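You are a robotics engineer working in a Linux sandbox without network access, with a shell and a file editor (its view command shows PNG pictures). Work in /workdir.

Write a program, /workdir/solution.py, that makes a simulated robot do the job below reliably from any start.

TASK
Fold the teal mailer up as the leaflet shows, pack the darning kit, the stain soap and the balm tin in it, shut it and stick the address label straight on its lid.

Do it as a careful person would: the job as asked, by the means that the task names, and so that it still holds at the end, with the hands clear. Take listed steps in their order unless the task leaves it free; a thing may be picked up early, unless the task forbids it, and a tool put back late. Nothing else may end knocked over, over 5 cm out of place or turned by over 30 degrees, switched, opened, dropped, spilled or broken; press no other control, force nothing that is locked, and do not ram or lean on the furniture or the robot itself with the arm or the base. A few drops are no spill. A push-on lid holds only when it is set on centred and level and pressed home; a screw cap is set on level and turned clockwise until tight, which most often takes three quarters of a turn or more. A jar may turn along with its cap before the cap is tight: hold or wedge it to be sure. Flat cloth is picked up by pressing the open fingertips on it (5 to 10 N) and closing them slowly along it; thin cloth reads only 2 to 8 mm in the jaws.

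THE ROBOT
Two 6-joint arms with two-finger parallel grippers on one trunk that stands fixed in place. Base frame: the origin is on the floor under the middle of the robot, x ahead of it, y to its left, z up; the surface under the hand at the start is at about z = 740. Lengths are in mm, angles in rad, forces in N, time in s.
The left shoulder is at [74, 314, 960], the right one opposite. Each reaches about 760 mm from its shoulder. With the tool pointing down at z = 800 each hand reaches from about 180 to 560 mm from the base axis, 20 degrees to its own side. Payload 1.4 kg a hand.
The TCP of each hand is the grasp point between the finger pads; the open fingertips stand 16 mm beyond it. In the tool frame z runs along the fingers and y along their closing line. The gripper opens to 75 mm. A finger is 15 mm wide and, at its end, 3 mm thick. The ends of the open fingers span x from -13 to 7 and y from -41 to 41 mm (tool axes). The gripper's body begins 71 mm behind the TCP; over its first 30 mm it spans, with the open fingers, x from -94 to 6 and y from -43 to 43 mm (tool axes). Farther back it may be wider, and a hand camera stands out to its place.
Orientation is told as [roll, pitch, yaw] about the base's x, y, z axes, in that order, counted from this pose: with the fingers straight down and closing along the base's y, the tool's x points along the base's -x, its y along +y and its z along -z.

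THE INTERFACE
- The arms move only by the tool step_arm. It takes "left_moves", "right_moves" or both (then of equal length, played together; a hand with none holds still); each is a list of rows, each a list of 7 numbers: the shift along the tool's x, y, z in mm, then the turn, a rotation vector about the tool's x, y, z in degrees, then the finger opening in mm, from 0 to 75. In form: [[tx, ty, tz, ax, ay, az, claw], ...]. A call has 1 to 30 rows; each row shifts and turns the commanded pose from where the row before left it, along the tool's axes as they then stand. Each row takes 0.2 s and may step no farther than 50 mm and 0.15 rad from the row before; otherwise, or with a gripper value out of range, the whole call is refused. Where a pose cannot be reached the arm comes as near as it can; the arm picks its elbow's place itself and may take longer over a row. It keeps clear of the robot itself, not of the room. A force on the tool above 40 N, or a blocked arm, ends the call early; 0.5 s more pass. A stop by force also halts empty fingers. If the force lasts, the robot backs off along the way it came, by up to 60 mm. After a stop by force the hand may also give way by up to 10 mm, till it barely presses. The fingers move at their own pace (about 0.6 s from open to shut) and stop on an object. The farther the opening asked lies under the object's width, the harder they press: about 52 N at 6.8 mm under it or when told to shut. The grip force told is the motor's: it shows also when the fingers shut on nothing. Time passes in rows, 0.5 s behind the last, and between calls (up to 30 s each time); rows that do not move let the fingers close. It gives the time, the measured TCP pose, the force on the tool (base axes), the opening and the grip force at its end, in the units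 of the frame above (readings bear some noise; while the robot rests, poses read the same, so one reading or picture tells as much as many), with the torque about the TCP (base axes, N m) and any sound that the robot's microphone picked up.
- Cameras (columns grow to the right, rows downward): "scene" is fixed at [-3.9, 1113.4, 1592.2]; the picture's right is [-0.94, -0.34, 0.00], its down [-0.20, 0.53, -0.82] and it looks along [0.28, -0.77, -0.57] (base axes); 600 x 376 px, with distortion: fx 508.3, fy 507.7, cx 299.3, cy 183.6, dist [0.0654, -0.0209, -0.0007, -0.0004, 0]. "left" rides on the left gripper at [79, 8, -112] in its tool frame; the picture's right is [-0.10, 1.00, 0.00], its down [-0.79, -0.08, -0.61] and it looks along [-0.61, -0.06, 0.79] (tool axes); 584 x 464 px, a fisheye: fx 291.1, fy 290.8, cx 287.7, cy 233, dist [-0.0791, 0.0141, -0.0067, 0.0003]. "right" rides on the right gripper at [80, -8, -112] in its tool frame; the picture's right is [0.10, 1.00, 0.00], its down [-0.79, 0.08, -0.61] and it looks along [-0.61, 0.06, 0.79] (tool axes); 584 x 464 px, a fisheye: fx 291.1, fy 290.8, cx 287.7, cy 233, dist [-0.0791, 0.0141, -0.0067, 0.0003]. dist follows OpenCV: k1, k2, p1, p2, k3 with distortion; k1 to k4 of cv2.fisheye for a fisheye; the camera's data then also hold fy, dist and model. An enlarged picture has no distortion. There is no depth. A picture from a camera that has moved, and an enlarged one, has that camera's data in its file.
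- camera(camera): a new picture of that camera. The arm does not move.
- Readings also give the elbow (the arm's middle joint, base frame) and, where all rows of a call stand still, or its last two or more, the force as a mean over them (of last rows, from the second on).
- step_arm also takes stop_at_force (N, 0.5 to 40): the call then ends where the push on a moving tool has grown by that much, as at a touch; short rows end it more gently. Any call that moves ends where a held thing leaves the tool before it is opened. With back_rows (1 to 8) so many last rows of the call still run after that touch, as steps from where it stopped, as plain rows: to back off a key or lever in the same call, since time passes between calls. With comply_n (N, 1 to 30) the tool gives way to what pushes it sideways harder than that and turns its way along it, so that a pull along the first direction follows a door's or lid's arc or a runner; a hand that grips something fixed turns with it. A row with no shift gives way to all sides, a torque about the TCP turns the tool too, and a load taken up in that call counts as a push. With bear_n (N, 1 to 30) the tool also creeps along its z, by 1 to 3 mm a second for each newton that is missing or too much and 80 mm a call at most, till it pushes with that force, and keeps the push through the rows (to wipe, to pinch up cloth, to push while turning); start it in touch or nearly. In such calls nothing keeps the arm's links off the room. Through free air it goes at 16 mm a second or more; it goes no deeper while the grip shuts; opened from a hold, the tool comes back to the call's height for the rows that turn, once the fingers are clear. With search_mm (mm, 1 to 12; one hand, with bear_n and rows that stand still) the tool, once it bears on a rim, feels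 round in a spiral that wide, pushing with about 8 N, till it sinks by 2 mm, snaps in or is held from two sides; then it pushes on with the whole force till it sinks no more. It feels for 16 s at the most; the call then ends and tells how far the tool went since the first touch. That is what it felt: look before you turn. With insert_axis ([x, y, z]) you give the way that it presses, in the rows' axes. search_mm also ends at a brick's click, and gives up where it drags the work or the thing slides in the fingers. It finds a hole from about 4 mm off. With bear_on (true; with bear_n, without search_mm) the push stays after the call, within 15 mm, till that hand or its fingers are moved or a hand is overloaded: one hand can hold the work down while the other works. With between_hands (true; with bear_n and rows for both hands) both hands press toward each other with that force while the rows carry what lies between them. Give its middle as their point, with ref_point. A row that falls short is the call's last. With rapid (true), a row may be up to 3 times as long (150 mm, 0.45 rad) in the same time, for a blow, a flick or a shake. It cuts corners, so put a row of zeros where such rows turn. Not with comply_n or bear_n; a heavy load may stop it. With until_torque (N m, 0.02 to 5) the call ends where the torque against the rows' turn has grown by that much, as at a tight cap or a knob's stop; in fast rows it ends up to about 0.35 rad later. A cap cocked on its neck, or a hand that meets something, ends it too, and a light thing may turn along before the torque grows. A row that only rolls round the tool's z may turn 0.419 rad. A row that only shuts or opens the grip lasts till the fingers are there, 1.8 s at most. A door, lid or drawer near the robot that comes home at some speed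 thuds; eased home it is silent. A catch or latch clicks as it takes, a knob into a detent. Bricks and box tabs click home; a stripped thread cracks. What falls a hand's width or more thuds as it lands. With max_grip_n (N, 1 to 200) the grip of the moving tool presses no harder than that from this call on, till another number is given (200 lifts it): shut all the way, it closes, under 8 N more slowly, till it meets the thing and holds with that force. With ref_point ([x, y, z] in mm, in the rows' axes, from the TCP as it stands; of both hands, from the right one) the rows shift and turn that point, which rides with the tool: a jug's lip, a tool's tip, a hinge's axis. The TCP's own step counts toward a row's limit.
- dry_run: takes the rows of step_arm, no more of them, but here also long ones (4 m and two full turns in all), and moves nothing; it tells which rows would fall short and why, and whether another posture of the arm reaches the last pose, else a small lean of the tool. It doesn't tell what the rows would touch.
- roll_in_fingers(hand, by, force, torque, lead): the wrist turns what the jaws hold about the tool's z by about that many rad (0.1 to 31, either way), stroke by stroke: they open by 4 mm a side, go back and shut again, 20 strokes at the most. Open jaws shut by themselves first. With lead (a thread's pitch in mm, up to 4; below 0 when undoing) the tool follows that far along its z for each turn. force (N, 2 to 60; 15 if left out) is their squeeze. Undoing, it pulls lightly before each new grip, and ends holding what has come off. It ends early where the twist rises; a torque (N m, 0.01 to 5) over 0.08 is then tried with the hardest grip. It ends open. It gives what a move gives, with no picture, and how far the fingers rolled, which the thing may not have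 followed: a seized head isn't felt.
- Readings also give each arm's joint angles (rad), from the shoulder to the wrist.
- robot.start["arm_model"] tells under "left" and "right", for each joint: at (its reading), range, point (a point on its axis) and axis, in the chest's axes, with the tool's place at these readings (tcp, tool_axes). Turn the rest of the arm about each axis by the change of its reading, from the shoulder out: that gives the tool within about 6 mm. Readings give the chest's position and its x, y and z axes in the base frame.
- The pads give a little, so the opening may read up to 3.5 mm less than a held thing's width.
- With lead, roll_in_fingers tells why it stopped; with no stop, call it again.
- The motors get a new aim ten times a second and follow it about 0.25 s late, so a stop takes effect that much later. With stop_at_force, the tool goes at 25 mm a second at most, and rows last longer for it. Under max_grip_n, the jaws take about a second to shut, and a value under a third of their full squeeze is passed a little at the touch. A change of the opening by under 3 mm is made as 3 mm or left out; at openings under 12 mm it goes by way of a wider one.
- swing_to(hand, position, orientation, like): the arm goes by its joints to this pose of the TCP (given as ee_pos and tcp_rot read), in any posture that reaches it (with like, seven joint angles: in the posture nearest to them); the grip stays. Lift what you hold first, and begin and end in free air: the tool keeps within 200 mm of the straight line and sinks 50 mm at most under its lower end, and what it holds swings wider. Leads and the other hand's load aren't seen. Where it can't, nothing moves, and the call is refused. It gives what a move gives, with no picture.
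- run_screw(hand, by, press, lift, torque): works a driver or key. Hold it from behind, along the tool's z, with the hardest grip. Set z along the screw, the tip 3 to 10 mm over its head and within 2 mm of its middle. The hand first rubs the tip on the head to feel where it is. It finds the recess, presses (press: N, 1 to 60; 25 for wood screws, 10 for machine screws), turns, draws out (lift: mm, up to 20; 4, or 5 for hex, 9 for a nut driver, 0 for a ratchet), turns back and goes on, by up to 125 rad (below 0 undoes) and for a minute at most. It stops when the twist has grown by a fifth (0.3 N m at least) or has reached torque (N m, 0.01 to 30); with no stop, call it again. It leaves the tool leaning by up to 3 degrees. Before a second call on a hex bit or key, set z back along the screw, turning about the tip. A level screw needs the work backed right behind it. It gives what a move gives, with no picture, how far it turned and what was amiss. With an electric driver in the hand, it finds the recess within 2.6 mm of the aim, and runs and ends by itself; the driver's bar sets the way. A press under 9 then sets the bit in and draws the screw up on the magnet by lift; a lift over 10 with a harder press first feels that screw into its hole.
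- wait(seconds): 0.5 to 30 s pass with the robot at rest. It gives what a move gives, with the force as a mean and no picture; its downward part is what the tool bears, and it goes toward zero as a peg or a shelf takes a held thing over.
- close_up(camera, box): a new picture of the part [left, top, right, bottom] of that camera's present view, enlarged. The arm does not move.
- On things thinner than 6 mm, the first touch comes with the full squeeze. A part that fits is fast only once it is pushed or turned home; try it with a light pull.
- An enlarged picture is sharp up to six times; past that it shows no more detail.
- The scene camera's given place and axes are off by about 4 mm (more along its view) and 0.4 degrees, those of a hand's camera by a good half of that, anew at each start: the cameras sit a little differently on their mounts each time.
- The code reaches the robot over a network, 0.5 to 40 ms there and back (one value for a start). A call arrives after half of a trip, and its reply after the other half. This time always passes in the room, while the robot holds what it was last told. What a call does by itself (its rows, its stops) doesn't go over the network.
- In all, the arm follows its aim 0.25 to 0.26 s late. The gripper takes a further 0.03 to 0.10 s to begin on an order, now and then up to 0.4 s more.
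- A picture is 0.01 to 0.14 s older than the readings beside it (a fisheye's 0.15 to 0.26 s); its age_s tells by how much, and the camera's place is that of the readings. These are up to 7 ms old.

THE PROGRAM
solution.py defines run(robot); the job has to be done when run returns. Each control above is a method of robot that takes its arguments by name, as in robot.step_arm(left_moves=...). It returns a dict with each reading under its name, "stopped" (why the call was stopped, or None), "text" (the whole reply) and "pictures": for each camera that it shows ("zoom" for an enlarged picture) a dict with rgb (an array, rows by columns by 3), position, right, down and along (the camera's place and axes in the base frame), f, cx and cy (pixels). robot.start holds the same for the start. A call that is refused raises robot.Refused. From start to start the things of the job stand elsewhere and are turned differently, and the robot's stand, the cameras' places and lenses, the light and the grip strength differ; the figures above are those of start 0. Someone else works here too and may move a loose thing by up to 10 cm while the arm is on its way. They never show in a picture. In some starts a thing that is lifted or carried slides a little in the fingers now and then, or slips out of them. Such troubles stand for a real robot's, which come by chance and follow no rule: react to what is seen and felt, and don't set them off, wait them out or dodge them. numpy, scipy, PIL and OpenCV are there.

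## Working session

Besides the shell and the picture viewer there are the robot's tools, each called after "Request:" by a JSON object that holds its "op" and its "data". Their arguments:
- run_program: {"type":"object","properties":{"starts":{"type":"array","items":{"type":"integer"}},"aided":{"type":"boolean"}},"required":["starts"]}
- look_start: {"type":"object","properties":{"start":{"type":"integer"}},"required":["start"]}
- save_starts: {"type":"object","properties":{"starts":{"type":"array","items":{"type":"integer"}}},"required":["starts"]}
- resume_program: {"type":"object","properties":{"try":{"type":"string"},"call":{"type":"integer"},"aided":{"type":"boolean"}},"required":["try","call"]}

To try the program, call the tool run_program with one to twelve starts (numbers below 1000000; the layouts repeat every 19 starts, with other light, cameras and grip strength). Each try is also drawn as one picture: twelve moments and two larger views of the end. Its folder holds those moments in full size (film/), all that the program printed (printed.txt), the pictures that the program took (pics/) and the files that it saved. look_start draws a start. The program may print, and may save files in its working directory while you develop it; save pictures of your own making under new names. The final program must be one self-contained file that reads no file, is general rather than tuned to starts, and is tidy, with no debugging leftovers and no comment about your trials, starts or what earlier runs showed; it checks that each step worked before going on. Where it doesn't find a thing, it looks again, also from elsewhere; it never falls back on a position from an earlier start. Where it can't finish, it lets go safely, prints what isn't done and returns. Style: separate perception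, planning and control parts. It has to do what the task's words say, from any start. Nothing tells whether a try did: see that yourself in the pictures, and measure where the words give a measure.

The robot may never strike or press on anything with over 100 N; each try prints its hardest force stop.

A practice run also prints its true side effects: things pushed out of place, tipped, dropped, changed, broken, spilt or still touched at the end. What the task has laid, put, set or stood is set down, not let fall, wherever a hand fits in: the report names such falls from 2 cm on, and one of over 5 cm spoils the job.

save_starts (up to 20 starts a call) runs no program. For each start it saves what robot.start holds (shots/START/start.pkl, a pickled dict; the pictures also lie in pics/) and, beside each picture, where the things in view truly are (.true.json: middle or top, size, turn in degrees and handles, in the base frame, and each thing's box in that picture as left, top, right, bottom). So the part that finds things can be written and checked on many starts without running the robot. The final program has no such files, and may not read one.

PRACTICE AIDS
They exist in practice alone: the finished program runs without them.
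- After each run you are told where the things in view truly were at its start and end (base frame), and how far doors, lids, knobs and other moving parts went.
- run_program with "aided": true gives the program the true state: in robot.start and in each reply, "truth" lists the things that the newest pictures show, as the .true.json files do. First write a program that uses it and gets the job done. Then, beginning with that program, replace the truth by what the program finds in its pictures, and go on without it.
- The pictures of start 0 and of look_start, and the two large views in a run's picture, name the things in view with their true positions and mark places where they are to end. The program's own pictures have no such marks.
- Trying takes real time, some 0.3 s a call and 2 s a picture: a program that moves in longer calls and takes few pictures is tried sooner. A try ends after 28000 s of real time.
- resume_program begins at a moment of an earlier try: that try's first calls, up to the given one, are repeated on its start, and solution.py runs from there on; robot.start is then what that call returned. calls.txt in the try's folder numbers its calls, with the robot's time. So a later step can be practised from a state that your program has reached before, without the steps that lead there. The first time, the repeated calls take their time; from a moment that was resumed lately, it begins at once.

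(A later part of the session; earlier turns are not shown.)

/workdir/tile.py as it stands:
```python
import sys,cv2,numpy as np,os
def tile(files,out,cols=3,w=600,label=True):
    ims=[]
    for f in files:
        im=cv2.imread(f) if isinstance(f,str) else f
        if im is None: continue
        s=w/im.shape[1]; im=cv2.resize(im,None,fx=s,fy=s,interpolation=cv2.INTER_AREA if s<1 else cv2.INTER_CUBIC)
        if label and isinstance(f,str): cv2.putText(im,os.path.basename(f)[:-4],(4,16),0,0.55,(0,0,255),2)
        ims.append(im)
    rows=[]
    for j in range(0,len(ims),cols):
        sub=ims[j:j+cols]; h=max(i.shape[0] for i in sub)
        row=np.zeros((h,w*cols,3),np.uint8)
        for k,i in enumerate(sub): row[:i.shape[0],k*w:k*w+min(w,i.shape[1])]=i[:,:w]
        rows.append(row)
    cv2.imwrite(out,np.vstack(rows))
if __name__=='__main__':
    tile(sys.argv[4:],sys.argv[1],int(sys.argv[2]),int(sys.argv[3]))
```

```bash
cd /workdir && cat exp/x1.py exp/gen.py && cat src/mailer.py && cat last.sh
```

```text
import sys,pickle,numpy as np
sys.path.insert(0,'/workdir/src')
from arms import *
np.set_printoptions(precision=1,suppress=True,linewidth=200)
SHORT={'front wall':'F','back wall':'B','lid':'L','left outer wall':'lo','left wall top':'lt','left inner wall':'li','right outer wall':'ro','right wall top':'rt','right inner wall':'ri','left front ear':'lfe','right front ear':'rfe','left back ear':'lbe','right back ear':'rbe','left lid wing':'lw','right lid wing':'rw'}
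def tstr(tr):
    s=''
    for t in tr or []:
        if t['name']=='teal mailer': s+='%s %g t%g '%(t['centre'],t['yaw']+90,t['tilt'])
    return s+' '.join(sorted('%s=%g'%(SHORT.get(t['name'][12:],t['name'][12:]),t['now']) for t in tr or [] if 'now' in t and abs(t['now'])>0.25))
class X(Mover):
    def __init__(s,robot,n=9):
        st=dict(pickle.load(open(f'/workdir/shots/{n}/start.pkl','rb')))
        super().__init__(robot,st); s.truth=None; s.n=n
        C=pickle.load(open('/workdir/exp/calib.pkl','rb'))
        for h in HANDS: s[h].calibration=C[n][h]; s[h].aim=s[h].pose
        s.take(robot.start); s.log=[]
        k=s.key()
        if robot.start['time_s']>0:
            want=np.array(os.path.basename(k).split('_'),float)
            near=[f for f in os.listdir('/tmp/states') if (np.abs(np.array(f.split('_'),float)-want)<=(.25,1,1)).all()]
            k=max(('/tmp/states/'+f for f in near),key=os.path.getmtime)
            for h,v in pickle.load(open(k,'rb')).items(): s[h].command,s[h].command_q,s[h].opening,s[h].push,s[h].aim=v
    def key(s):
        r=s.reply; return '/tmp/states/%.1f_%.0f_%.0f'%(r['time_s'],sum(r['left_ee_pos']),sum(r['right_ee_pos']))
    def play(s,*a,**k):
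        ok=super().play(*a,**k)
        for h,r in a[0].items(): s.log.append(dict(h=h,rows=[q for q,_ in r],rest=a[1],ok=ok,q=s[h].q,F=s.reply[h+'_wrist_force'],m=s.reply[h+'_moment']))
        pickle.dump(s.log,open('moves.pkl','wb'))
        if FAKE:
            import clear,inspect
            seen={}
            for i in range(0,len(next(iter(a[0].values())))):
                for o in clear.report(s,getattr(s,'goal',None),getattr(s,'folds',None),lim=6,q={h:s[h].joints_for(r[i][1].T,r[i][0])[0] for h,r in a[0].items()}):
                    k,d=o.rsplit(' ',1); seen[k]=min(seen.get(k,99),float(d))
            if seen: builtins.print([(f.function,f.lineno) for f in inspect.stack() if f.function.startswith('s_')][:1],seen)
            return ok
        os.makedirs('/tmp/states',exist_ok=True)
        pickle.dump({h:(s[h].command,s[h].command_q,s[h].opening,s[h].push,s[h].aim) for h in HANDS},open(s.key(),'wb')); return ok
    def take(s,r):
        super().take(r); s.truth=r.get('truth',s.truth)
    def clear(s,tag,M,**folds):
        if FAKE:
            import clear; builtins.print(tag,clear.report(s,M,{k.replace('_',' '):v for k,v in folds.items()}))
    def fold(s,**f): s.folds=None if not f else {**(getattr(s,'folds',None) or {}),**{k.replace('_',' '):v for k,v in f.items()}}
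    def M(s):
        t=[t for t in s.truth if t['name']=='teal mailer'][0]
        return pose((*t['centre'][:2],740),rot(EZ,t['yaw']+90))
    def pic(s,cam='scene',box=None):
        r=s.robot.close_up(camera=cam,box=[int(b) for b in box]) if box is not None else s.robot.camera(camera=cam)
        s.truth=r.get('truth',s.truth); return list(r['pictures'].values())[0]
    def say(s,tag,h=None,M=np.eye(4)):
        x=''
        if h: x='tip %s err %s F %s w%.1f'%(apply(inv(M)@s[h].pose,(0,0,TIP)),M[:3,:3].T@(s[h].pose[:3,3]-s[h].aim[:3,3]),M[:3,:3].T@s[h].force,s[h].width)
        print(tag,x,'|',tstr(s.truth))
def tip(M,p,R,point=(0,0,TIP)):
    return M@pose(p,R)@pose(-np.array(point,float))
import builtins
_f=open('log.txt','w')
def print(*a): builtins.print(*a,file=_f,flush=True)
import arms; arms.print=print
import os; FAKE=os.getcwd()=='/tmp/fake'
if FAKE: X.M=lambda s: s.goal
def ang(x,n):
    r=[t['now'] for t in x.truth if 'now' in t and SHORT.get(t['name'][12:],t['name'][12:])==n]
    return r[0] if r else np.nan
def sind(a): return np.sin(np.radians(a))
def cosd(a): return np.cos(np.radians(a))

def drag(x,G):
    if FAKE: x.goal=pose((436,37,740),rot(EZ,-14))
    M=x.M()
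    RR=tool_axes((0.3,.2,-1),(-1,0,0)); RL=tool_axes((0.3,-.2,-1),(-1,0,0))
    def both(M,z,X=84,Y=170,**k): x.move(right=Way(tip(M,(X,-Y,z),RR),0),left=Way(tip(M,(X,Y,z),RL),0),**k)
    both(M,90);both(M,15,rest=1);both(M,-3,rest=1,speed=40);both(M,-3,70,163,speed=40)
    both(G,-3,62,162,speed=60,turn=15,rest=2); x.say('drag','left',G)
    both(G,50,90,170); x.goal=G
def side(h): return 1 if h=='left' else -1
def mir(h,R,p=None):
    S=np.diag([1.,side(h),1]); return S@R@S
def at(M,h,p,R,point=(0,0,TIP)):
    s=vec(1,side(h),1); return M@pose(s*p,mir(h,R))@pose(-s*point)
def scoop(x,h,E,say=lambda t:None,depth=22,t0=12,inside=32,end_yaw=0):
    """E: frame at the edge, y outward (mirrored for the right hand)"""
    R0=tool_axes((0,0,-1),(-1,0,0)); P=(-6,37.5,16)
    def w(Y,z,t,tw=0,yaw=10): return at(E,h,(6,Y,z),rot(EZ,-yaw)@rot(EX,-t)@rot(EY,-tw)@R0,P)
    x.go(h,Way(w(18,35,t0),75),rest=1); x.go(h,w(13,8,t0)); x.go(h,w(13,-5,t0),speed=50)
    x.go(h,w(-depth,-3,t0),speed=50); say('in')
    x.go(h,w(-depth,19,t0),speed=50); say('lift')
    x.go(h,w(-depth,19,t0,32),speed=50); say('twist')
    x.go(h,w(-depth,19,56,32),speed=50); say('tilt')
    x.go(h,w(-inside,12,58,10,end_yaw),speed=50); say('slide')
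def cz(x,n):
    r=[t['centre'][2]-741.5 for t in x.truth if SHORT.get(t['name'][12:],t['name'][12:])==n]
    return r[0] if r else np.nan
from clear import *
def sind(a): return np.sin(np.radians(a))
def cosd(a): return np.cos(np.radians(a))
def mirror(h,T):
    S=np.diag([1.,SIDE[h],1,1]); return S@T@S
def wallgrip(F=90,b=30,Y=-60,r=36):
    return hinge((-64,0,1.5),EY,F)@pose((-64-r,Y,1.5),tool_axes((cosd(b),sind(b),0),(0,-1,0)))@pose((0,0,-16))
def ear(s,a,R,rho=42,z=14,off=7):
    """s=-1 front, +1 back (left side)"""
    return tipat(np.eye(4),(s*(64-rho*sind(a)+off*cosd(a)),100+rho*cosd(a)+off*sind(a),z),R)
def flap(o,i,r=45,off=2):
    """point on the outer face of the inner wall: outer wall at o, top creases together at i"""
    T=panel_pose('left inner',{'left outer':o,'left top':i/2,'left inner':i/2})
    return apply(T,(0,178+r,-off))
def roll(o,i,t,w,X=0,r=40,tw=0,yaw=0):
    p=flap(o,i,r)+(X,0,0)
    return tipat(np.eye(4),p,rot(EZ,-yaw)@rot(EX,-t)@rot(EY,-tw)@tool_axes((0,0,-1),(-1,0,0)),(0,w/2,16))
NAT=tool_axes((0,0,-1),(-1,0,0))
def backear(a,l0=50,l1=30,yaw=0,pitch=0,rho=42,z=14,off=7):
    l=np.interp(a,[60,120],[l0,l1])
    return ear(1,a,rot(EZ,yaw+.6*max(a-90,0))@rot(EX,-l)@rot(EY,-pitch)@NAT,rho,z,off)
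def frontpush(F,b=30,Y=-50,pitch=5,r=50,w=24):
    p=apply(hinge((-64,0,1.5),EY,F),(-64-r,Y,0))
    R=rot(EY,-pitch)@tool_axes((0,sind(b),-cosd(b)),(0,-1,0))
    return tipat(np.eye(4),p,R,(0,-np.sign(R[0,1])*w/2,16))
def bothears(pitch=26,z=3,X=0,Y=101):
    return tipat(np.eye(4),(X,Y,z),rot(EY,-pitch)@NAT)
import numpy as np
from geom import *

TABLE = 740.0
CARD = 3.0
SIDE = {'left': 1, 'right': -1}


def both_halves(half):
    return half + [(x, -y) for x, y in half[::-1]]


def cut_pattern():
    """The blank's panels: name -> (parent, point on the crease, its axis, outline), in the flat blank's frame."""
    ear = [(65.5, 100), (66, 155), (70, 159), (113, 159), (127, 133), (129, 100)]
    panels = {
        'base': (None, (0, 0), EY, both_halves([(-64, 103), (64, 103)])),
        'front': ('base', (-64, 0), EY, both_halves([(-121, 0), (-124, 7), (-131, 10), (-131, 100), (-64, 100)])),
        'back': ('base', (64, 0), -EY, both_halves([(64, 100), (132.5, 100)])),
        'lid': ('back', (132.5, 0), -EY, both_halves([(132.5, 92), (255, 92)])),
        'tuck': ('lid', (255, 0), -EY, both_halves([(255, 87), (296, 87), (310, 81), (316, 67)])),
    }
    for side, s in SIDE.items():
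        for name, parent, y, outline in (
                ('front ear', 'front', 100, [(-x, y) for x, y in ear]),
                ('back ear', 'back', 100, ear),
                ('wing', 'lid', 92, [(134, 92), (138, 107), (150, 123), (170, 139.5), (186, 149.5), (227, 150), (248, 92)]),
                ('outer', 'base', 103, [(-64, 103), (-64, 171), (64, 171), (64, 103)]),
                ('top', side + ' outer', 171, [(-62, 171), (-62, 178), (62, 178), (62, 171)]),
                ('inner', side + ' top', 178, [(-60, 178), (-58, 242.6), (58, 242.6), (60, 178)])):
            panels[f'{side} {name}'] = (parent, (0, s * y), s * EX, [(x, s * y) for x, y in outline])
    return {name: (parent, vec(*point, CARD / 2), axis, np.array([(*p, CARD / 2) for p in outline], float))
            for name, (parent, point, axis, outline) in panels.items()}


PANELS = cut_pattern()


def panel_pose(name, folds):
    """Where the folds (degrees, by panel) take a panel of the flat blank."""
    parent, point, axis, _ = PANELS[name]
    if parent is None:
        return np.eye(4)
    return panel_pose(parent, folds) @ hinge(point, axis, folds.get(name, 0.0))
#!/bin/bash
# last.sh [cols width] : log (with call numbers at == marks) and tiled pictures of the newest run
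cd /workdir; d=$(ls -dt runs/*/ | head -1); echo $d
python3 - $d <<'P'
import sys,re
d=sys.argv[1]; C={}
for l in open(d+'calls.txt'):
    w=l.split()
    try: C[float(w[1])]=w[0]
    except Exception: pass
for l in open(d+'log.txt'):
    m=re.search(r' t=([\d.]+)',l)
    if m and l.startswith('=='): l=l.replace(m.group(0),m.group(0)+' call '+str(C.get(float(m.group(1)))))
    print(l.rstrip()[:230])
P
rm -f v/b.png; python3 tile.py v/b.png ${1:-3} ${2:-500} $(ls $d/pics/*.png | grep -v /000_)
```

Request:
{"op": "resume_program", "data": {"try": "032_start9", "call": 55, "aided": true}}

```text
start 9: the program crashed; ended at 209 s after 11 calls; force stops 2, the hardest at 41 N; side effects: care parcel left front ear is still touched; picture: runs/037_start9/film.png
truly, at the start (base frame, mm): teal mailer middle [436.0, 37.0, 741.0], turned -104.0 degrees; darning kit middle [434.0, 381.0, 748.0], turned -53.0 degrees; teal mailer inside top [440.0, 36.0, 743.0], turned -104.0 degrees; stain soap middle [655.0, 276.0, 748.0], turned -172.0 degrees; balm tin middle [629.0, 367.0, 748.0], turned 85.0 degrees; address label middle [432.0, -355.0, 815.0], turned -90.0 degrees; teal mailer left front ear middle [373.0, 185.0, 741.0], turned to -0.0 degrees (shut 90.0, open 0.0); label feeder middle [470.0, -354.0, 777.0], turned -90.0 degrees; teal mailer left wall top middle [478.0, 207.0, 741.0], turned to 0.0 degrees (shut 90.0, open 0.0); teal mailer left inner wall middle [486.0, 243.0, 741.0], turned to 0.0 degrees (shut 90.0, open 0.0); teal mailer left outer wall middle [469.0, 171.0, 741.0], turned to 0.0 degrees (shut 90.0, open 0.0); teal mailer front wall middle [341.0, 60.0, 741.0], turned to 0.0 degrees (shut 90.0, open 0.0); teal mailer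 right inner wall middle [385.0, -168.0, 741.0], turned to 0.0 degrees (shut 90.0, open 0.0); teal mailer left back ear middle [560.0, 139.0, 741.0], turned to 0.0 degrees (shut 90.0, open 0.0); teal mailer right wall top middle [394.0, -133.0, 741.0], turned to 0.0 degrees (shut 90.0, open 0.0); teal mailer right front ear middle [311.0, -65.0, 741.0], turned to -0.0 degrees (shut 90.0, open 0.0)
truly, at the end (base frame, mm): teal mailer middle [401.0, -1.0, 742.0], turned -100.0 degrees; darning kit middle [434.0, 381.0, 748.0], turned -53.0 degrees; teal mailer inside top [405.0, -1.0, 743.0], turned -100.0 degrees; stain soap middle [655.0, 276.0, 748.0], turned -172.0 degrees; balm tin middle [629.0, 367.0, 748.0], turned 85.0 degrees; address label middle [432.0, -354.0, 815.0], turned -90.0 degrees; teal mailer left front ear middle [385.0, 104.0, 774.0], turned to 88.7 degrees (shut 90.0, open 0.0); teal mailer left outer wall middle [426.0, 134.0, 742.0], turned to 0.0 degrees (shut 90.0, open 0.0); teal mailer left back ear middle [468.0, 99.0, 781.0], turned to 69.2 degrees (shut 90.0, open 0.0); teal mailer left wall top middle [432.0, 171.0, 742.0], turned to 0.3 degrees (shut 90.0, open 0.0); teal mailer right inner wall middle [363.0, -209.0, 743.0], turned to 0.6 degrees (shut 90.0, open 0.0); teal mailer right wall top middle [369.0, -173.0, 742.0], turned to 0.7 degrees (shut 90.0, open 0.0); teal mailer right back ear middle [451.0, -141.0, 772.0], turned to -1.2 degrees (shut 90.0, open 0.0); teal mailer left inner wall middle [439.0, 207.0, 742.0], turned to -0.0 degrees (shut 90.0, open 0.0); teal mailer right lid wing middle [483.0, -135.0, 866.0], turned to -0.4 degrees (shut 90.0, open 0.0); teal mailer front wall middle [338.0, 11.0, 775.0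], turned to 90.4 degrees (shut 90.0, open 0.0)
truly, parts that move: teal mailer left front ear turns from 90 (shut) to 0 (open) degrees: -0 at the start, -0 to 88.7 on the way, 88.7 at the end; teal mailer left wall top turns from 90 (shut) to 0 (open) degrees: 0 at the start, 0 to 0.3 on the way, 0.3 at the end; teal mailer left inner wall turns from 90 (shut) to 0 (open) degrees: 0 at the start, 0 to 0 on the way, -0 at the end; teal mailer left outer wall turns from 90 (shut) to 0 (open) degrees: 0 at the start, 0 to 0.1 on the way, 0 at the end; teal mailer front wall turns from 90 (shut) to 0 (open) degrees: 0 at the start, 0 to 91.6 on the way, 90.4 at the end; teal mailer right inner wall turns from 90 (shut) to 0 (open) degrees: 0 at the start, 0 to 0.6 on the way, 0.6 at the end; teal mailer left back ear turns from 90 (shut) to 0 (open) degrees: 0 at the start, 0 to 69.3 on the way, 69.2 at the end; teal mailer right wall top turns from 90 (shut) to 0 (open) degrees: 0 at the start, 0 to 0.7 on the way, 0.7 at the end
  r = _umath_linalg.det(a, signature=signature)
Traceback (most recent call last):
  File "solution.py", line 8, in run
    s_both(x); s_pull(x)
               ~~~~~~^^^
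  File "/workdir/exp/st.py", line 157, in s_pull
    x.go(h,[Way(g(B,70,115),60),g(B,0,106)],rest=1); x.go(h,Way(g(B),0),rest=2); x.say('ear pinched',h,M)
    ~~~~^^^^^^^^^^^^^^^^^^^^^^^^^^^^^^^^^^^^^^^^^^^
  File "/workdir/src/arms.py", line 157, in go
    return self.move(**{hand: path}, **options)
           ~~~~~~~~~^^^^^^^^^^^^^^^^^^^^^^^^^^^
  File "/workdir/src/arms.py", line 154, in move
    return self.play(self.steps(paths, speed, turn), rest, **options)
                     ~~~~~~~~~~^^^^^^^^^^^^^^^^^^^^
  File "/workdir/src/arms.py", line 112, in steps
    seconds = max(max(gap(at[h].T, to[h].T) / vec(speed, turn)) for h in paths)
  File "/workdir/src/arms.py", line 112, in <genexpr>
    seconds = max(max(gap(at[h].T, to[h].T) / vec(speed, turn)) for h in paths)
                      ~~~^^^^^^^^^^^^^^^^^^
  File "/workdir/src/geom.py", line 65, in gap
    np.degrees(np.linalg.norm(rotvec(A[:3, :3].T @ B[:3, :3]))))
                              ~~~~~~^^^^^^^^^^^^^^^^^^^^^^^^^
  File "/workdir/src/geom.py", line 21, in rotvec
    return Rotation.from_matrix(R).as_rotvec()
           ~~~~~~~~~~~~~~~~~~~~^^^
  File "scipy/spatial/transform/_rotation.pyx", line 1159, in scipy.spatial.transform._rotation.Rotation.from_matrix
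numpy.linalg.LinAlgError: SVD did not converge
```

```bash
cd /workdir && ./last.sh 3 500; cat runs/037_start9/calls.txt | tail -14
```

```text
runs/037_start9/
straddle tip [  0.1 107.    7.5] err [-1.9  1.   0.5] F [-1.3  0.2  0.8] w59.5 | [398.0, -1.0, 741.0] -10 t0 B=75.2 F=91.4 lbe=69.3 lfe=81.4 lt=0.3 lw=25.7 rfe=1.1 ro=0.3
pinch tip [  2.9 101.4   8. ] err [0.9 0.4 1. ] F [-0.2  0.5  0.2] w14.6 | [398.0, -1.0, 741.0] -10 t0 B=75.2 F=91.4 lbe=69.3 lfe=81.4 lt=0.3 lw=25.7 rfe=1.1 ro=0.3
grip 0.1
down tip [ -1.3 101.8   5.2] err [-3.1  0.8 -1.7] F [ 0.2  0.2 13.9] w2.3 | [398.0, -1.0, 741.0] -10 t0 B=75.2 F=91.6 lbe=69.3 lfe=87.3 lt=0.3 lw=25.7 rfe=1.1 ro=0.3
== both t=179.1 call 60 [398.0, -1.0, 741.0] -10 t0 B=75.2 F=91.6 lbe=69.3 lfe=87.3 lt=0.3 lw=25.7 rfe=1.1 ro=0.3
free tip [ -1.4 101.5   5.2] err [-3.2  0.5 -1.7] F [-0.3  0.6 14.9] w2.3 | [397.0, -2.0, 742.0] -11 t0 B=75.1 F=91.6 lbe=69.3 lfe=87.3 lt=0.3 lw=25.7 rfe=1.1 ri=0.6
== let go t=183.2 call 61 [397.0, -2.0, 742.0] -11 t0 B=75.1 F=91.6 lbe=69.3 lfe=87.3 lt=0.3 lw=25.7 rfe=1.1 ri=0.6
   STOP stopped in row 18 (right hand): the force on the tool passed its limit at 41 N (the readings are from after the stop); the commanded pose is now the measured one []
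   STOP stopped in row 5 (right hand): the force on the tool passed its limit at 40 N (the readings are from after the stop); the commanded pose is now the measured one []
back ear tip [  72.  -175.    57.4] err [14.5  3.4 22.1] F [ 1.4 -0.  -0.4] w39.8 | [398.0, -2.0, 742.0] -12 t0 lbe=69.3 lfe=87.3 lt=0.3 rbe=-1.2 ri=0.6 rt=0.7
== back ear t=208.9 call 66 [401.0, -1.0, 742.0] -10 t0 F=90.4 lbe=69.2 lfe=88.7 lt=0.3 rbe=-1.2 ri=0.6 rt=0.7 rw=-0.4
53 166.4 s wait
54 170.2 s step_arm
55 170.2 s close_up
56 170.2 s close_up
57 174.3 s step_arm
58 177.3 s step_arm
59 179.1 s step_arm
60 179.1 s close_up
61 183.2 s step_arm
62 187.2 s step_arm
63 188.7 s step_arm
64 204.2 s wait
65 208.9 s step_arm
66 208.9 s close_up
```

View /workdir/v/b.png

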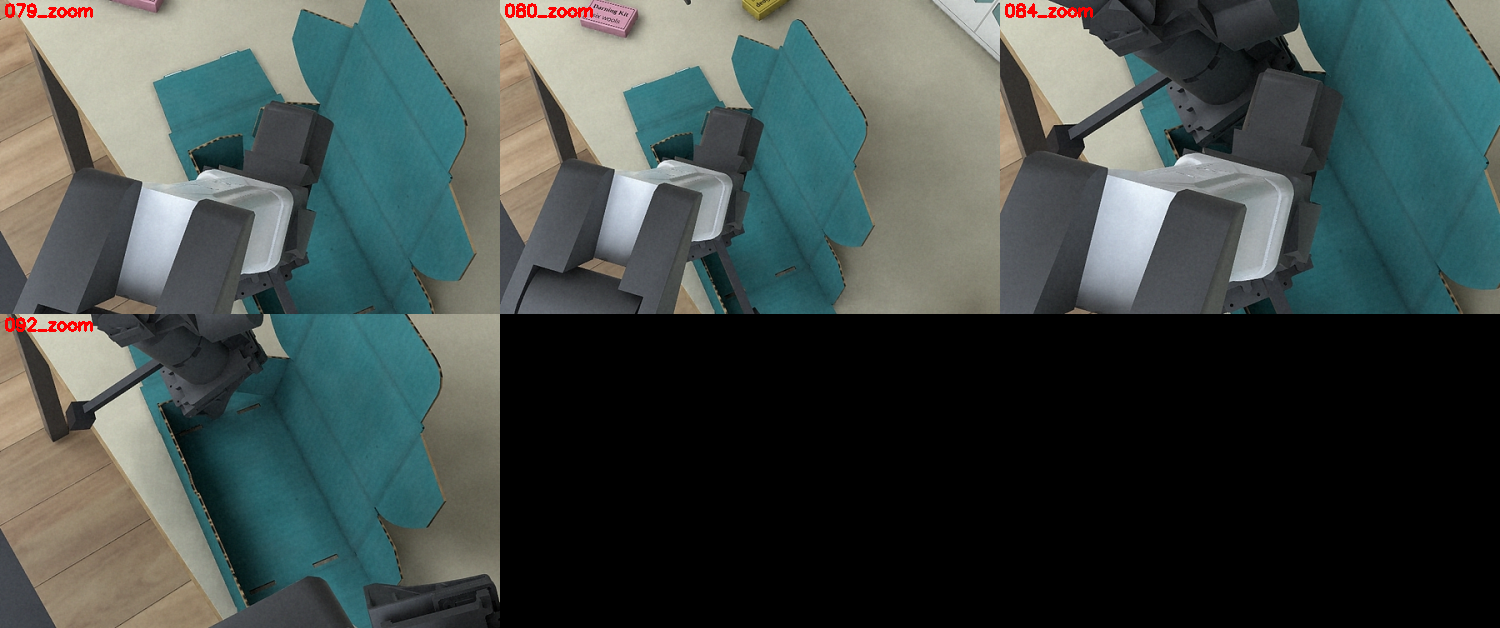

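```bash
cd /workdir; ls runs | tail -20
```

```text
018_start9
019_start9
020_start9
021_start9
022_start9
023_start9
024_start9
025_start9
026_start9
027_start9
028_start9
029_start9
030_start9
031_start9
032_start9
033_start9
034_start9
035_start9
036_start9
037_start9
```

View /workdir/runs/037_start9/film.png

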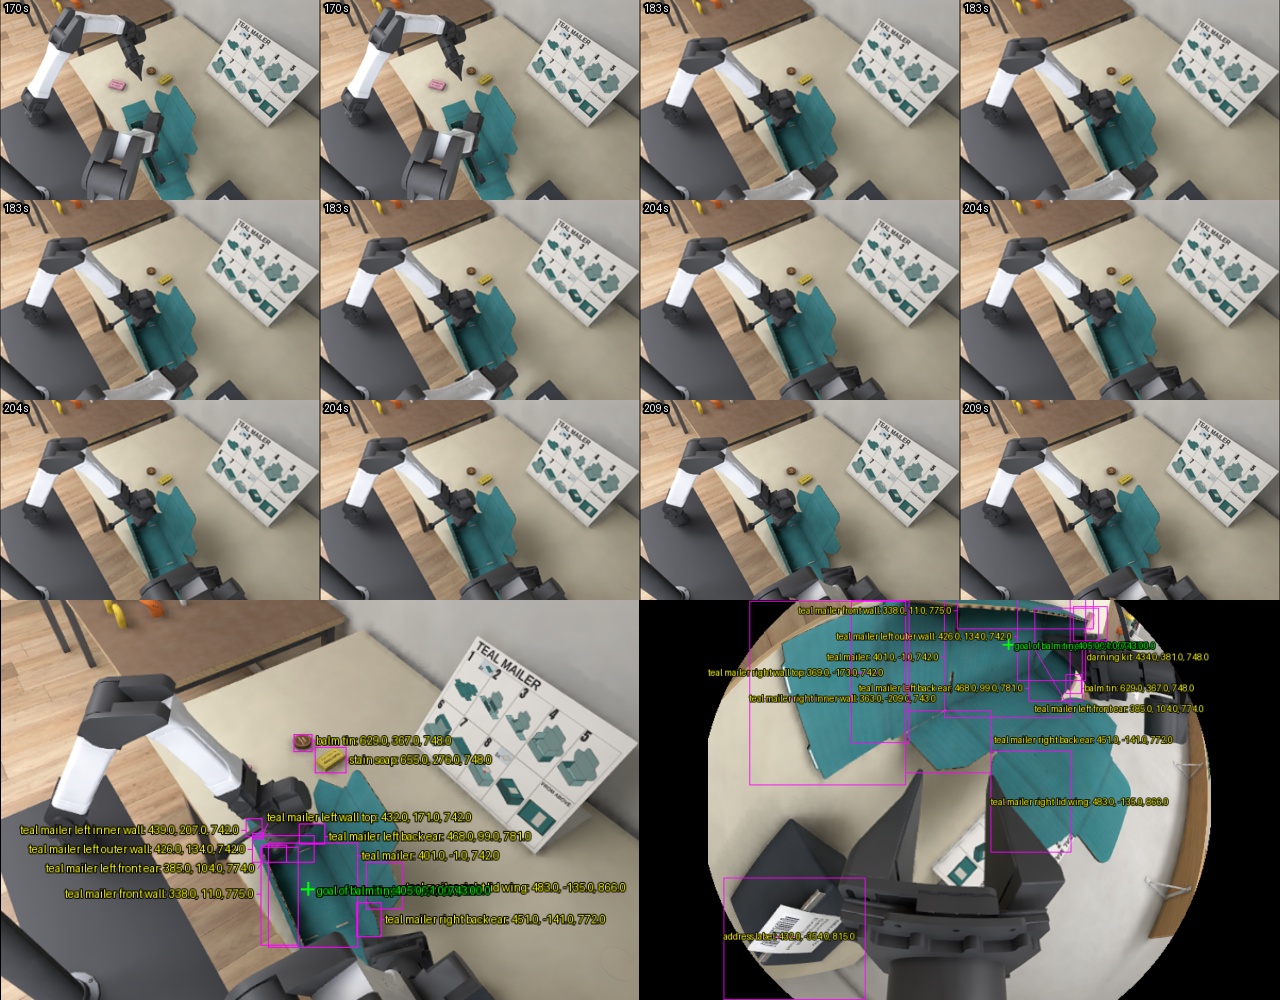

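```bash
cd /workdir
cat runs/035_start9/log.txt | cut -c1-220; cat runs/035_start9/calls.txt | tail -32 | tr '\n' ';'; cat src/arms.py
```

```text
rolled tip [-72.9 -49.3  59.8] err [14.8  3.2  2.4] F [2.1 1.9 2. ] w2.6 | [384.0, 1.0, 761.0] -6 t7 B=75.1 F=92.2 lfe=81.4 lo=-0.8 lt=0.3 rbe=-1.2 rfe=1.1 ro=2 rt=4.1
height 45.5
under tip [ -6.2 180.4  41.9] err [-1.8  1.2 -0.8] F [1.1 1.1 0.5] w75.0 | [384.0, 1.0, 761.0] -6 t7 B=75.1 F=92.2 lbe=69.3 lfe=81.4 lo=-0.8 lt=0.3 rfe=1.1 ro=2 rt=4.1
back tip [-75.1 -43.   43.9] err [12.9  1.6  3.7] F [-2.5 -2.9 16.2] w2.9 | [385.0, 3.0, 741.0] -7 t0 B=75.1 F=91.5 lbe=69.3 lfe=81.8 li=7.7 lo=6.8 lt=8.6 lw=25.7 rfe=1.1 ro=0.7
== presented t=180.1 [385.0, 3.0, 741.0] -7 t0 B=75.1 F=91.5 lbe=69.3 lfe=81.8 li=7.7 lo=6.8 lt=8.6 lw=25.7 rfe=1.1 ro=0.7
roll tip [-10.  170.   93.2] err [-0.1  5.9 -6.2] F [ 1.6  1.9 -2.1] w60.6 | [385.0, 3.0, 741.0] -7 t0 B=75.1 F=90 lbe=69.3 lfe=84.1 li=11.8 lo=28.1 lt=13.2 lw=25.7 rfe=1.1 ro=0.7
    
roll tip [-10.9  92.2 120.7] err [-1.   4.8 -1. ] F [-2.6  1.7 -1. ] w40.6 | [385.0, 3.0, 741.0] -7 t0 B=69.6 F=92.1 lbe=85.5 lfe=89.3 li=6.4 lo=79.9 lt=7.3 lw=25.7 rfe=1.1 ro=0.7
    
roll tip [-10.5  52.3 110.5] err [-0.6  7.2  5.9] F [0.1 2.2 3. ] w40.6 | [385.0, 3.0, 741.0] -7 t0 F=92.1 L=0.5 lbe=93.7 lfe=89.7 li=14 lo=90.1 lt=30.9 lw=25.7 rfe=1.1 ro=0.7
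    
roll tip [-10.3  42.   89.2] err [-0.4  5.5  7.9] F [-2.3  2.1  3.9] w29.8 | [385.0, 3.0, 741.0] -7 t0 B=69.7 F=92.1 lbe=97 lfe=89.8 li=32.8 lo=90.3 lt=45.5 lw=25.7 rfe=1.1 ro=0.7
    
roll tip [-8.9 47.  67.7] err [ 0.9 -6.8 15.6] F [-3.3  1.3  5.2] w0.0 | [385.0, 3.0, 741.0] -7 t0 B=69.8 F=92.1 lbe=94.6 lfe=89.9 li=68.4 lo=90.3 lt=32.3 lw=25.7 rfe=1.1 ro=0.7
    
roll tip [-7.4 52.1 59. ] err [  2.3 -16.2  26. ] F [-4.1 -0.3  9.3] w0.0 | [385.0, 3.0, 741.0] -7 t0 B=69.9 F=91.7 lbe=92.6 lfe=91.5 li=88 lo=90.4 lt=22.6 lw=25.7 rfe=1.1 ro=0.7
    
roll tip [-6.7 54.8 56.4] err [  2.9 -39.2  32.4] F [-2.3 -5.  13.6] w0.0 | [385.0, 3.0, 741.0] -7 t0 B=70.2 F=91.7 lbe=91.7 lfe=90 li=95.5 lo=90.4 lt=18.3 lw=25.7 rfe=1.1 ro=0.7
    
== rolled t=191.9 [385.0, 3.0, 741.0] -7 t0 B=70.2 F=91.7 lbe=91.7 lfe=90 li=95.5 lo=90.4 lt=18.3 lw=25.7 rfe=1.1 ro=0.7
44 122.6 s step_arm;45 122.6 s close_up;46 138.1 s wait;47 141.8 s step_arm;48 145.2 s step_arm;49 147.5 s step_arm;50 149.2 s step_arm;51 150.9 s step_arm;52 150.9 s close_up;53 166.4 s wait;54 170.2 s step_arm;55 170.2 s close_up;56 170.2 s close_up;57 174.1 s step_arm;58 176.2 s step_arm;59 176.2 s close_up;60 178.0 s step_arm;61 180.1 s step_arm;62 182.4 s step_arm;63 182.4 s close_up;64 184.8 s step_arm;65 184.8 s close_up;66 186.5 s step_arm;67 186.5 s close_up;68 187.8 s step_arm;69 187.8 s close_up;70 189.3 s step_arm;71 189.3 s close_up;72 190.6 s step_arm;73 190.6 s close_up;74 191.9 s step_arm;75 191.9 s close_up;import numpy as np
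from geom import *

HANDS = ('left', 'right')
TIP = 16.0


class Trouble(Exception):
    """A step did not work out."""


class Arm:
    """One arm: its readings, its commanded pose, and the calibration between read and true poses.

    The calibration holds six joint offsets (degrees), the shift and turn of the arm's foot and
    the shift and turn of the camera on its mount (mm, degrees).
    """
    SAG = np.radians([0, 0.08, 0.12, 0.3, 0, 0])
    STIFFNESS = vec(80, 80, 80, 10, 10, 10)

    def __init__(self, name, start):
        self.name = name
        self.chain = Chain(start['arm_model'][name], np.array(start['chest position']))
        self.calibration = np.zeros(18)
        self.update(start)
        self.command, self.command_q = self.read, self.q
        self.opening = self.width
        self.push = np.zeros(3)
        self.aim = self.pose

    def update(self, reply):
        n = self.name
        self.read = pose(reply[n + '_ee_pos'], from_rpy(reply[n + '_tcp_rot']))
        self.q = self.chain.ik(self.read, np.array(reply[n + '_joint angles'])[Chain.USED], 4)[0]
        self.width = reply[n + '_gripper_width']
        self.force = np.array(reply.get(n + '_mean force', reply[n + '_wrist_force']), float)

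    def sag(self, q):
        T, P, A = self.chain.frames(q)
        weights = [(12, (P[1] + P[2]) / 2), (10, (P[2] + P[3]) / 2), (4.5, (P[3] + P[4]) / 2),
                   (4, P[5]), (7, apply(T, (-40, 0, -100)))]
        torque = np.zeros(6)
        for j in (1, 2, 3):
            for w, c in weights[j - 1:]:
                torque[j] += w * (A[j][1] * (c - P[j])[0] - A[j][0] * (c - P[j])[1]) / 1000
        return self.SAG * torque

    def foot(self, c):
        p = self.chain.point[0]
        R = exp_rot(np.radians(c[9:12]))
        return pose(p - R @ p + c[6:9], R)

    def true_at(self, q, calibration=None, sag=None):
        c = self.calibration if calibration is None else calibration
        return self.foot(c) @ self.chain.fk(q + np.radians(c[:6]) + (self.sag(q) if sag is None else sag))

    def joints_for(self, T, seed):
        """Motor angles that put the tool truly at T, and what is left of the error."""
        c = self.calibration
        offset = np.radians(c[:6])
        q, error = self.chain.ik(inv(self.foot(c)) @ T, seed + offset)
        return q - offset - self.sag(q), error

    @property
    def pose(self):
        return self.true_at(self.q)

    def lead(self, q, push):
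        """How far the motors' aim has to lead for the fingertips to exert a force."""
        T, J = self.chain.jacobian(q)
        return J.T @ np.r_[push, np.cross(TIP * T[:3, 2], push)] / 1000 / self.STIFFNESS

    def set_command(self, T):
        self.command, self.command_q = T, self.chain.ik(T, self.q)[0]
        self.push, self.aim = np.zeros(3), self.true_at(self.command_q)


class Way:
    """A waypoint: the tool's true pose, and optionally the opening and the force it exerts."""

    def __init__(self, T=None, opening=None, push=None):
        self.T, self.opening, self.push = T, opening, push

    def after(self, last):
        return Way(last.T if self.T is None else self.T, last.opening if self.opening is None else self.opening,
                   last.push if self.push is None else np.array(self.push, float))


class Mover:
    """Moves the hands along true poses in the base frame."""

    def __init__(self, robot, start):
        self.robot = robot
        self.arms = {h: Arm(h, start) for h in HANDS}
        self.reply = start

    def __getitem__(self, hand):
        return self.arms[hand]

    def take(self, reply):
        self.reply = reply
        for arm in self.arms.values():
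            arm.update(reply)

    def steps(self, paths, speed, turn):
        """Rows of (motor angles, waypoint) through the waypoints, of which each hand has equally many."""
        rows = {h: [] for h in paths}
        at = {h: Way(self[h].aim, self[h].opening, self[h].push) for h in paths}
        q = {h: self[h].command_q for h in paths}
        for k in range(len(next(iter(paths.values())))):
            to = {h: (p[k] if isinstance(p[k], Way) else Way(p[k])).after(at[h]) for h, p in paths.items()}
            seconds = max(max(gap(at[h].T, to[h].T) / vec(speed, turn)) for h in paths)
            seconds = max([seconds] + [np.linalg.norm(to[h].push - at[h].push) / 20 for h in paths]
                          + [abs(to[h].opening - at[h].opening) / 70 for h in paths])
            n = max(1, int(np.ceil(seconds * 5 - 0.01)))
            for h in paths:
                a, b = at[h], to[h]
                for s in np.arange(1, n + 1) / n:
                    way = Way(blend(a.T, b.T, s), a.opening + s * (b.opening - a.opening), a.push + s * (b.push - a.push))
                    q[h], error = self[h].joints_for(way.T, q[h])
                    if error > 1 or self[h].chain.margin(q[h]) < 0:
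                        raise Trouble(f'the {h} hand cannot reach {np.round(way.T[:3, 3])} {np.round(q[h], 2)}')
                    rows[h].append((q[h] + self[h].lead(q[h], way.push), way))
            at = to
        return rows

    def play(self, rows, rest=0, **options):
        """Sends the rows; tells whether all of them ran."""
        rows = {h: r + r[-1:] * rest for h, r in rows.items()}
        for k in range(0, len(next(iter(rows.values()))), 30):
            part = {h: r[k:k + 30] for h, r in rows.items()}
            poses = {h: [self[h].command] + [self[h].chain.fk(q) for q, _ in r] for h, r in part.items()}
            moves = {}
            for h, P in poses.items():
                steps = [inv(A) @ B for A, B in zip(P, P[1:])]
                moves[h + '_moves'] = [[*np.round(D[:3, 3], 4).tolist(),
                                        *np.round(np.degrees(rotvec(D[:3, :3])), 4).tolist(),
                                        round(float(way.opening), 1)] for D, (_, way) in zip(steps, part[h])]
            self.take(self.robot.step_arm(**moves, **options))
            if self.reply['stopped'] or 'out of reach' in self.reply['text']:
                print('   STOP', self.reply['stopped'], [l for l in self.reply['text'].split('\n') if 'out of reach' in l])
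                for h, P in poses.items():
                    self[h].set_command(nearest_on_path(P, self[h].read))
                return False
            for h, r in part.items():
                arm, (q, way) = self[h], r[-1]
                arm.command, arm.command_q = poses[h][-1], q
                arm.aim, arm.opening, arm.push = way.T, way.opening, way.push
        return True

    def move(self, speed=150, turn=36, rest=0, left=None, right=None, **options):
        """Straight lines through true poses, at speed (mm/s) and turn (degrees/s) at the most."""
        paths = {h: p if isinstance(p, list) else [p] for h, p in (('left', left), ('right', right)) if p is not None}
        return self.play(self.steps(paths, speed, turn), rest, **options)

    def go(self, hand, path, **options):
        return self.move(**{hand: path}, **options)

    def swing(self, rest=0, **targets):
        """Joint-space move to motor angles."""
        n = 1
        for h, q in targets.items():
            q0 = self[h].command_q
            P = [self[h].chain.fk(q0 + (q - q0) * s) for s in np.linspace(0, 1, 11)]
            d, a = np.array([gap(A, B) for A, B in zip(P, P[1:])]).max(0) * 10
            n = max(n, int(max(d / 42, a / 7.8)) + 1)
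        rows = {h: [self[h].command_q + (q - self[h].command_q) * (i + 1) / n for i in range(n)]
                for h, q in targets.items()}
        return self.play({h: [(q, Way(self[h].true_at(q), self[h].opening, np.zeros(3))) for q in qs]
                          for h, qs in rows.items()}, rest)


def nearest_on_path(poses, T):
    best = None
    for A, B in zip(poses, poses[1:]):
        for s in np.linspace(0, 1, 9):
            P = blend(A, B, s)
            d, a = gap(P, T)
            if best is None or d * d + a * a < best[0]:
                best = d * d + a * a, P
    return best[1]
```

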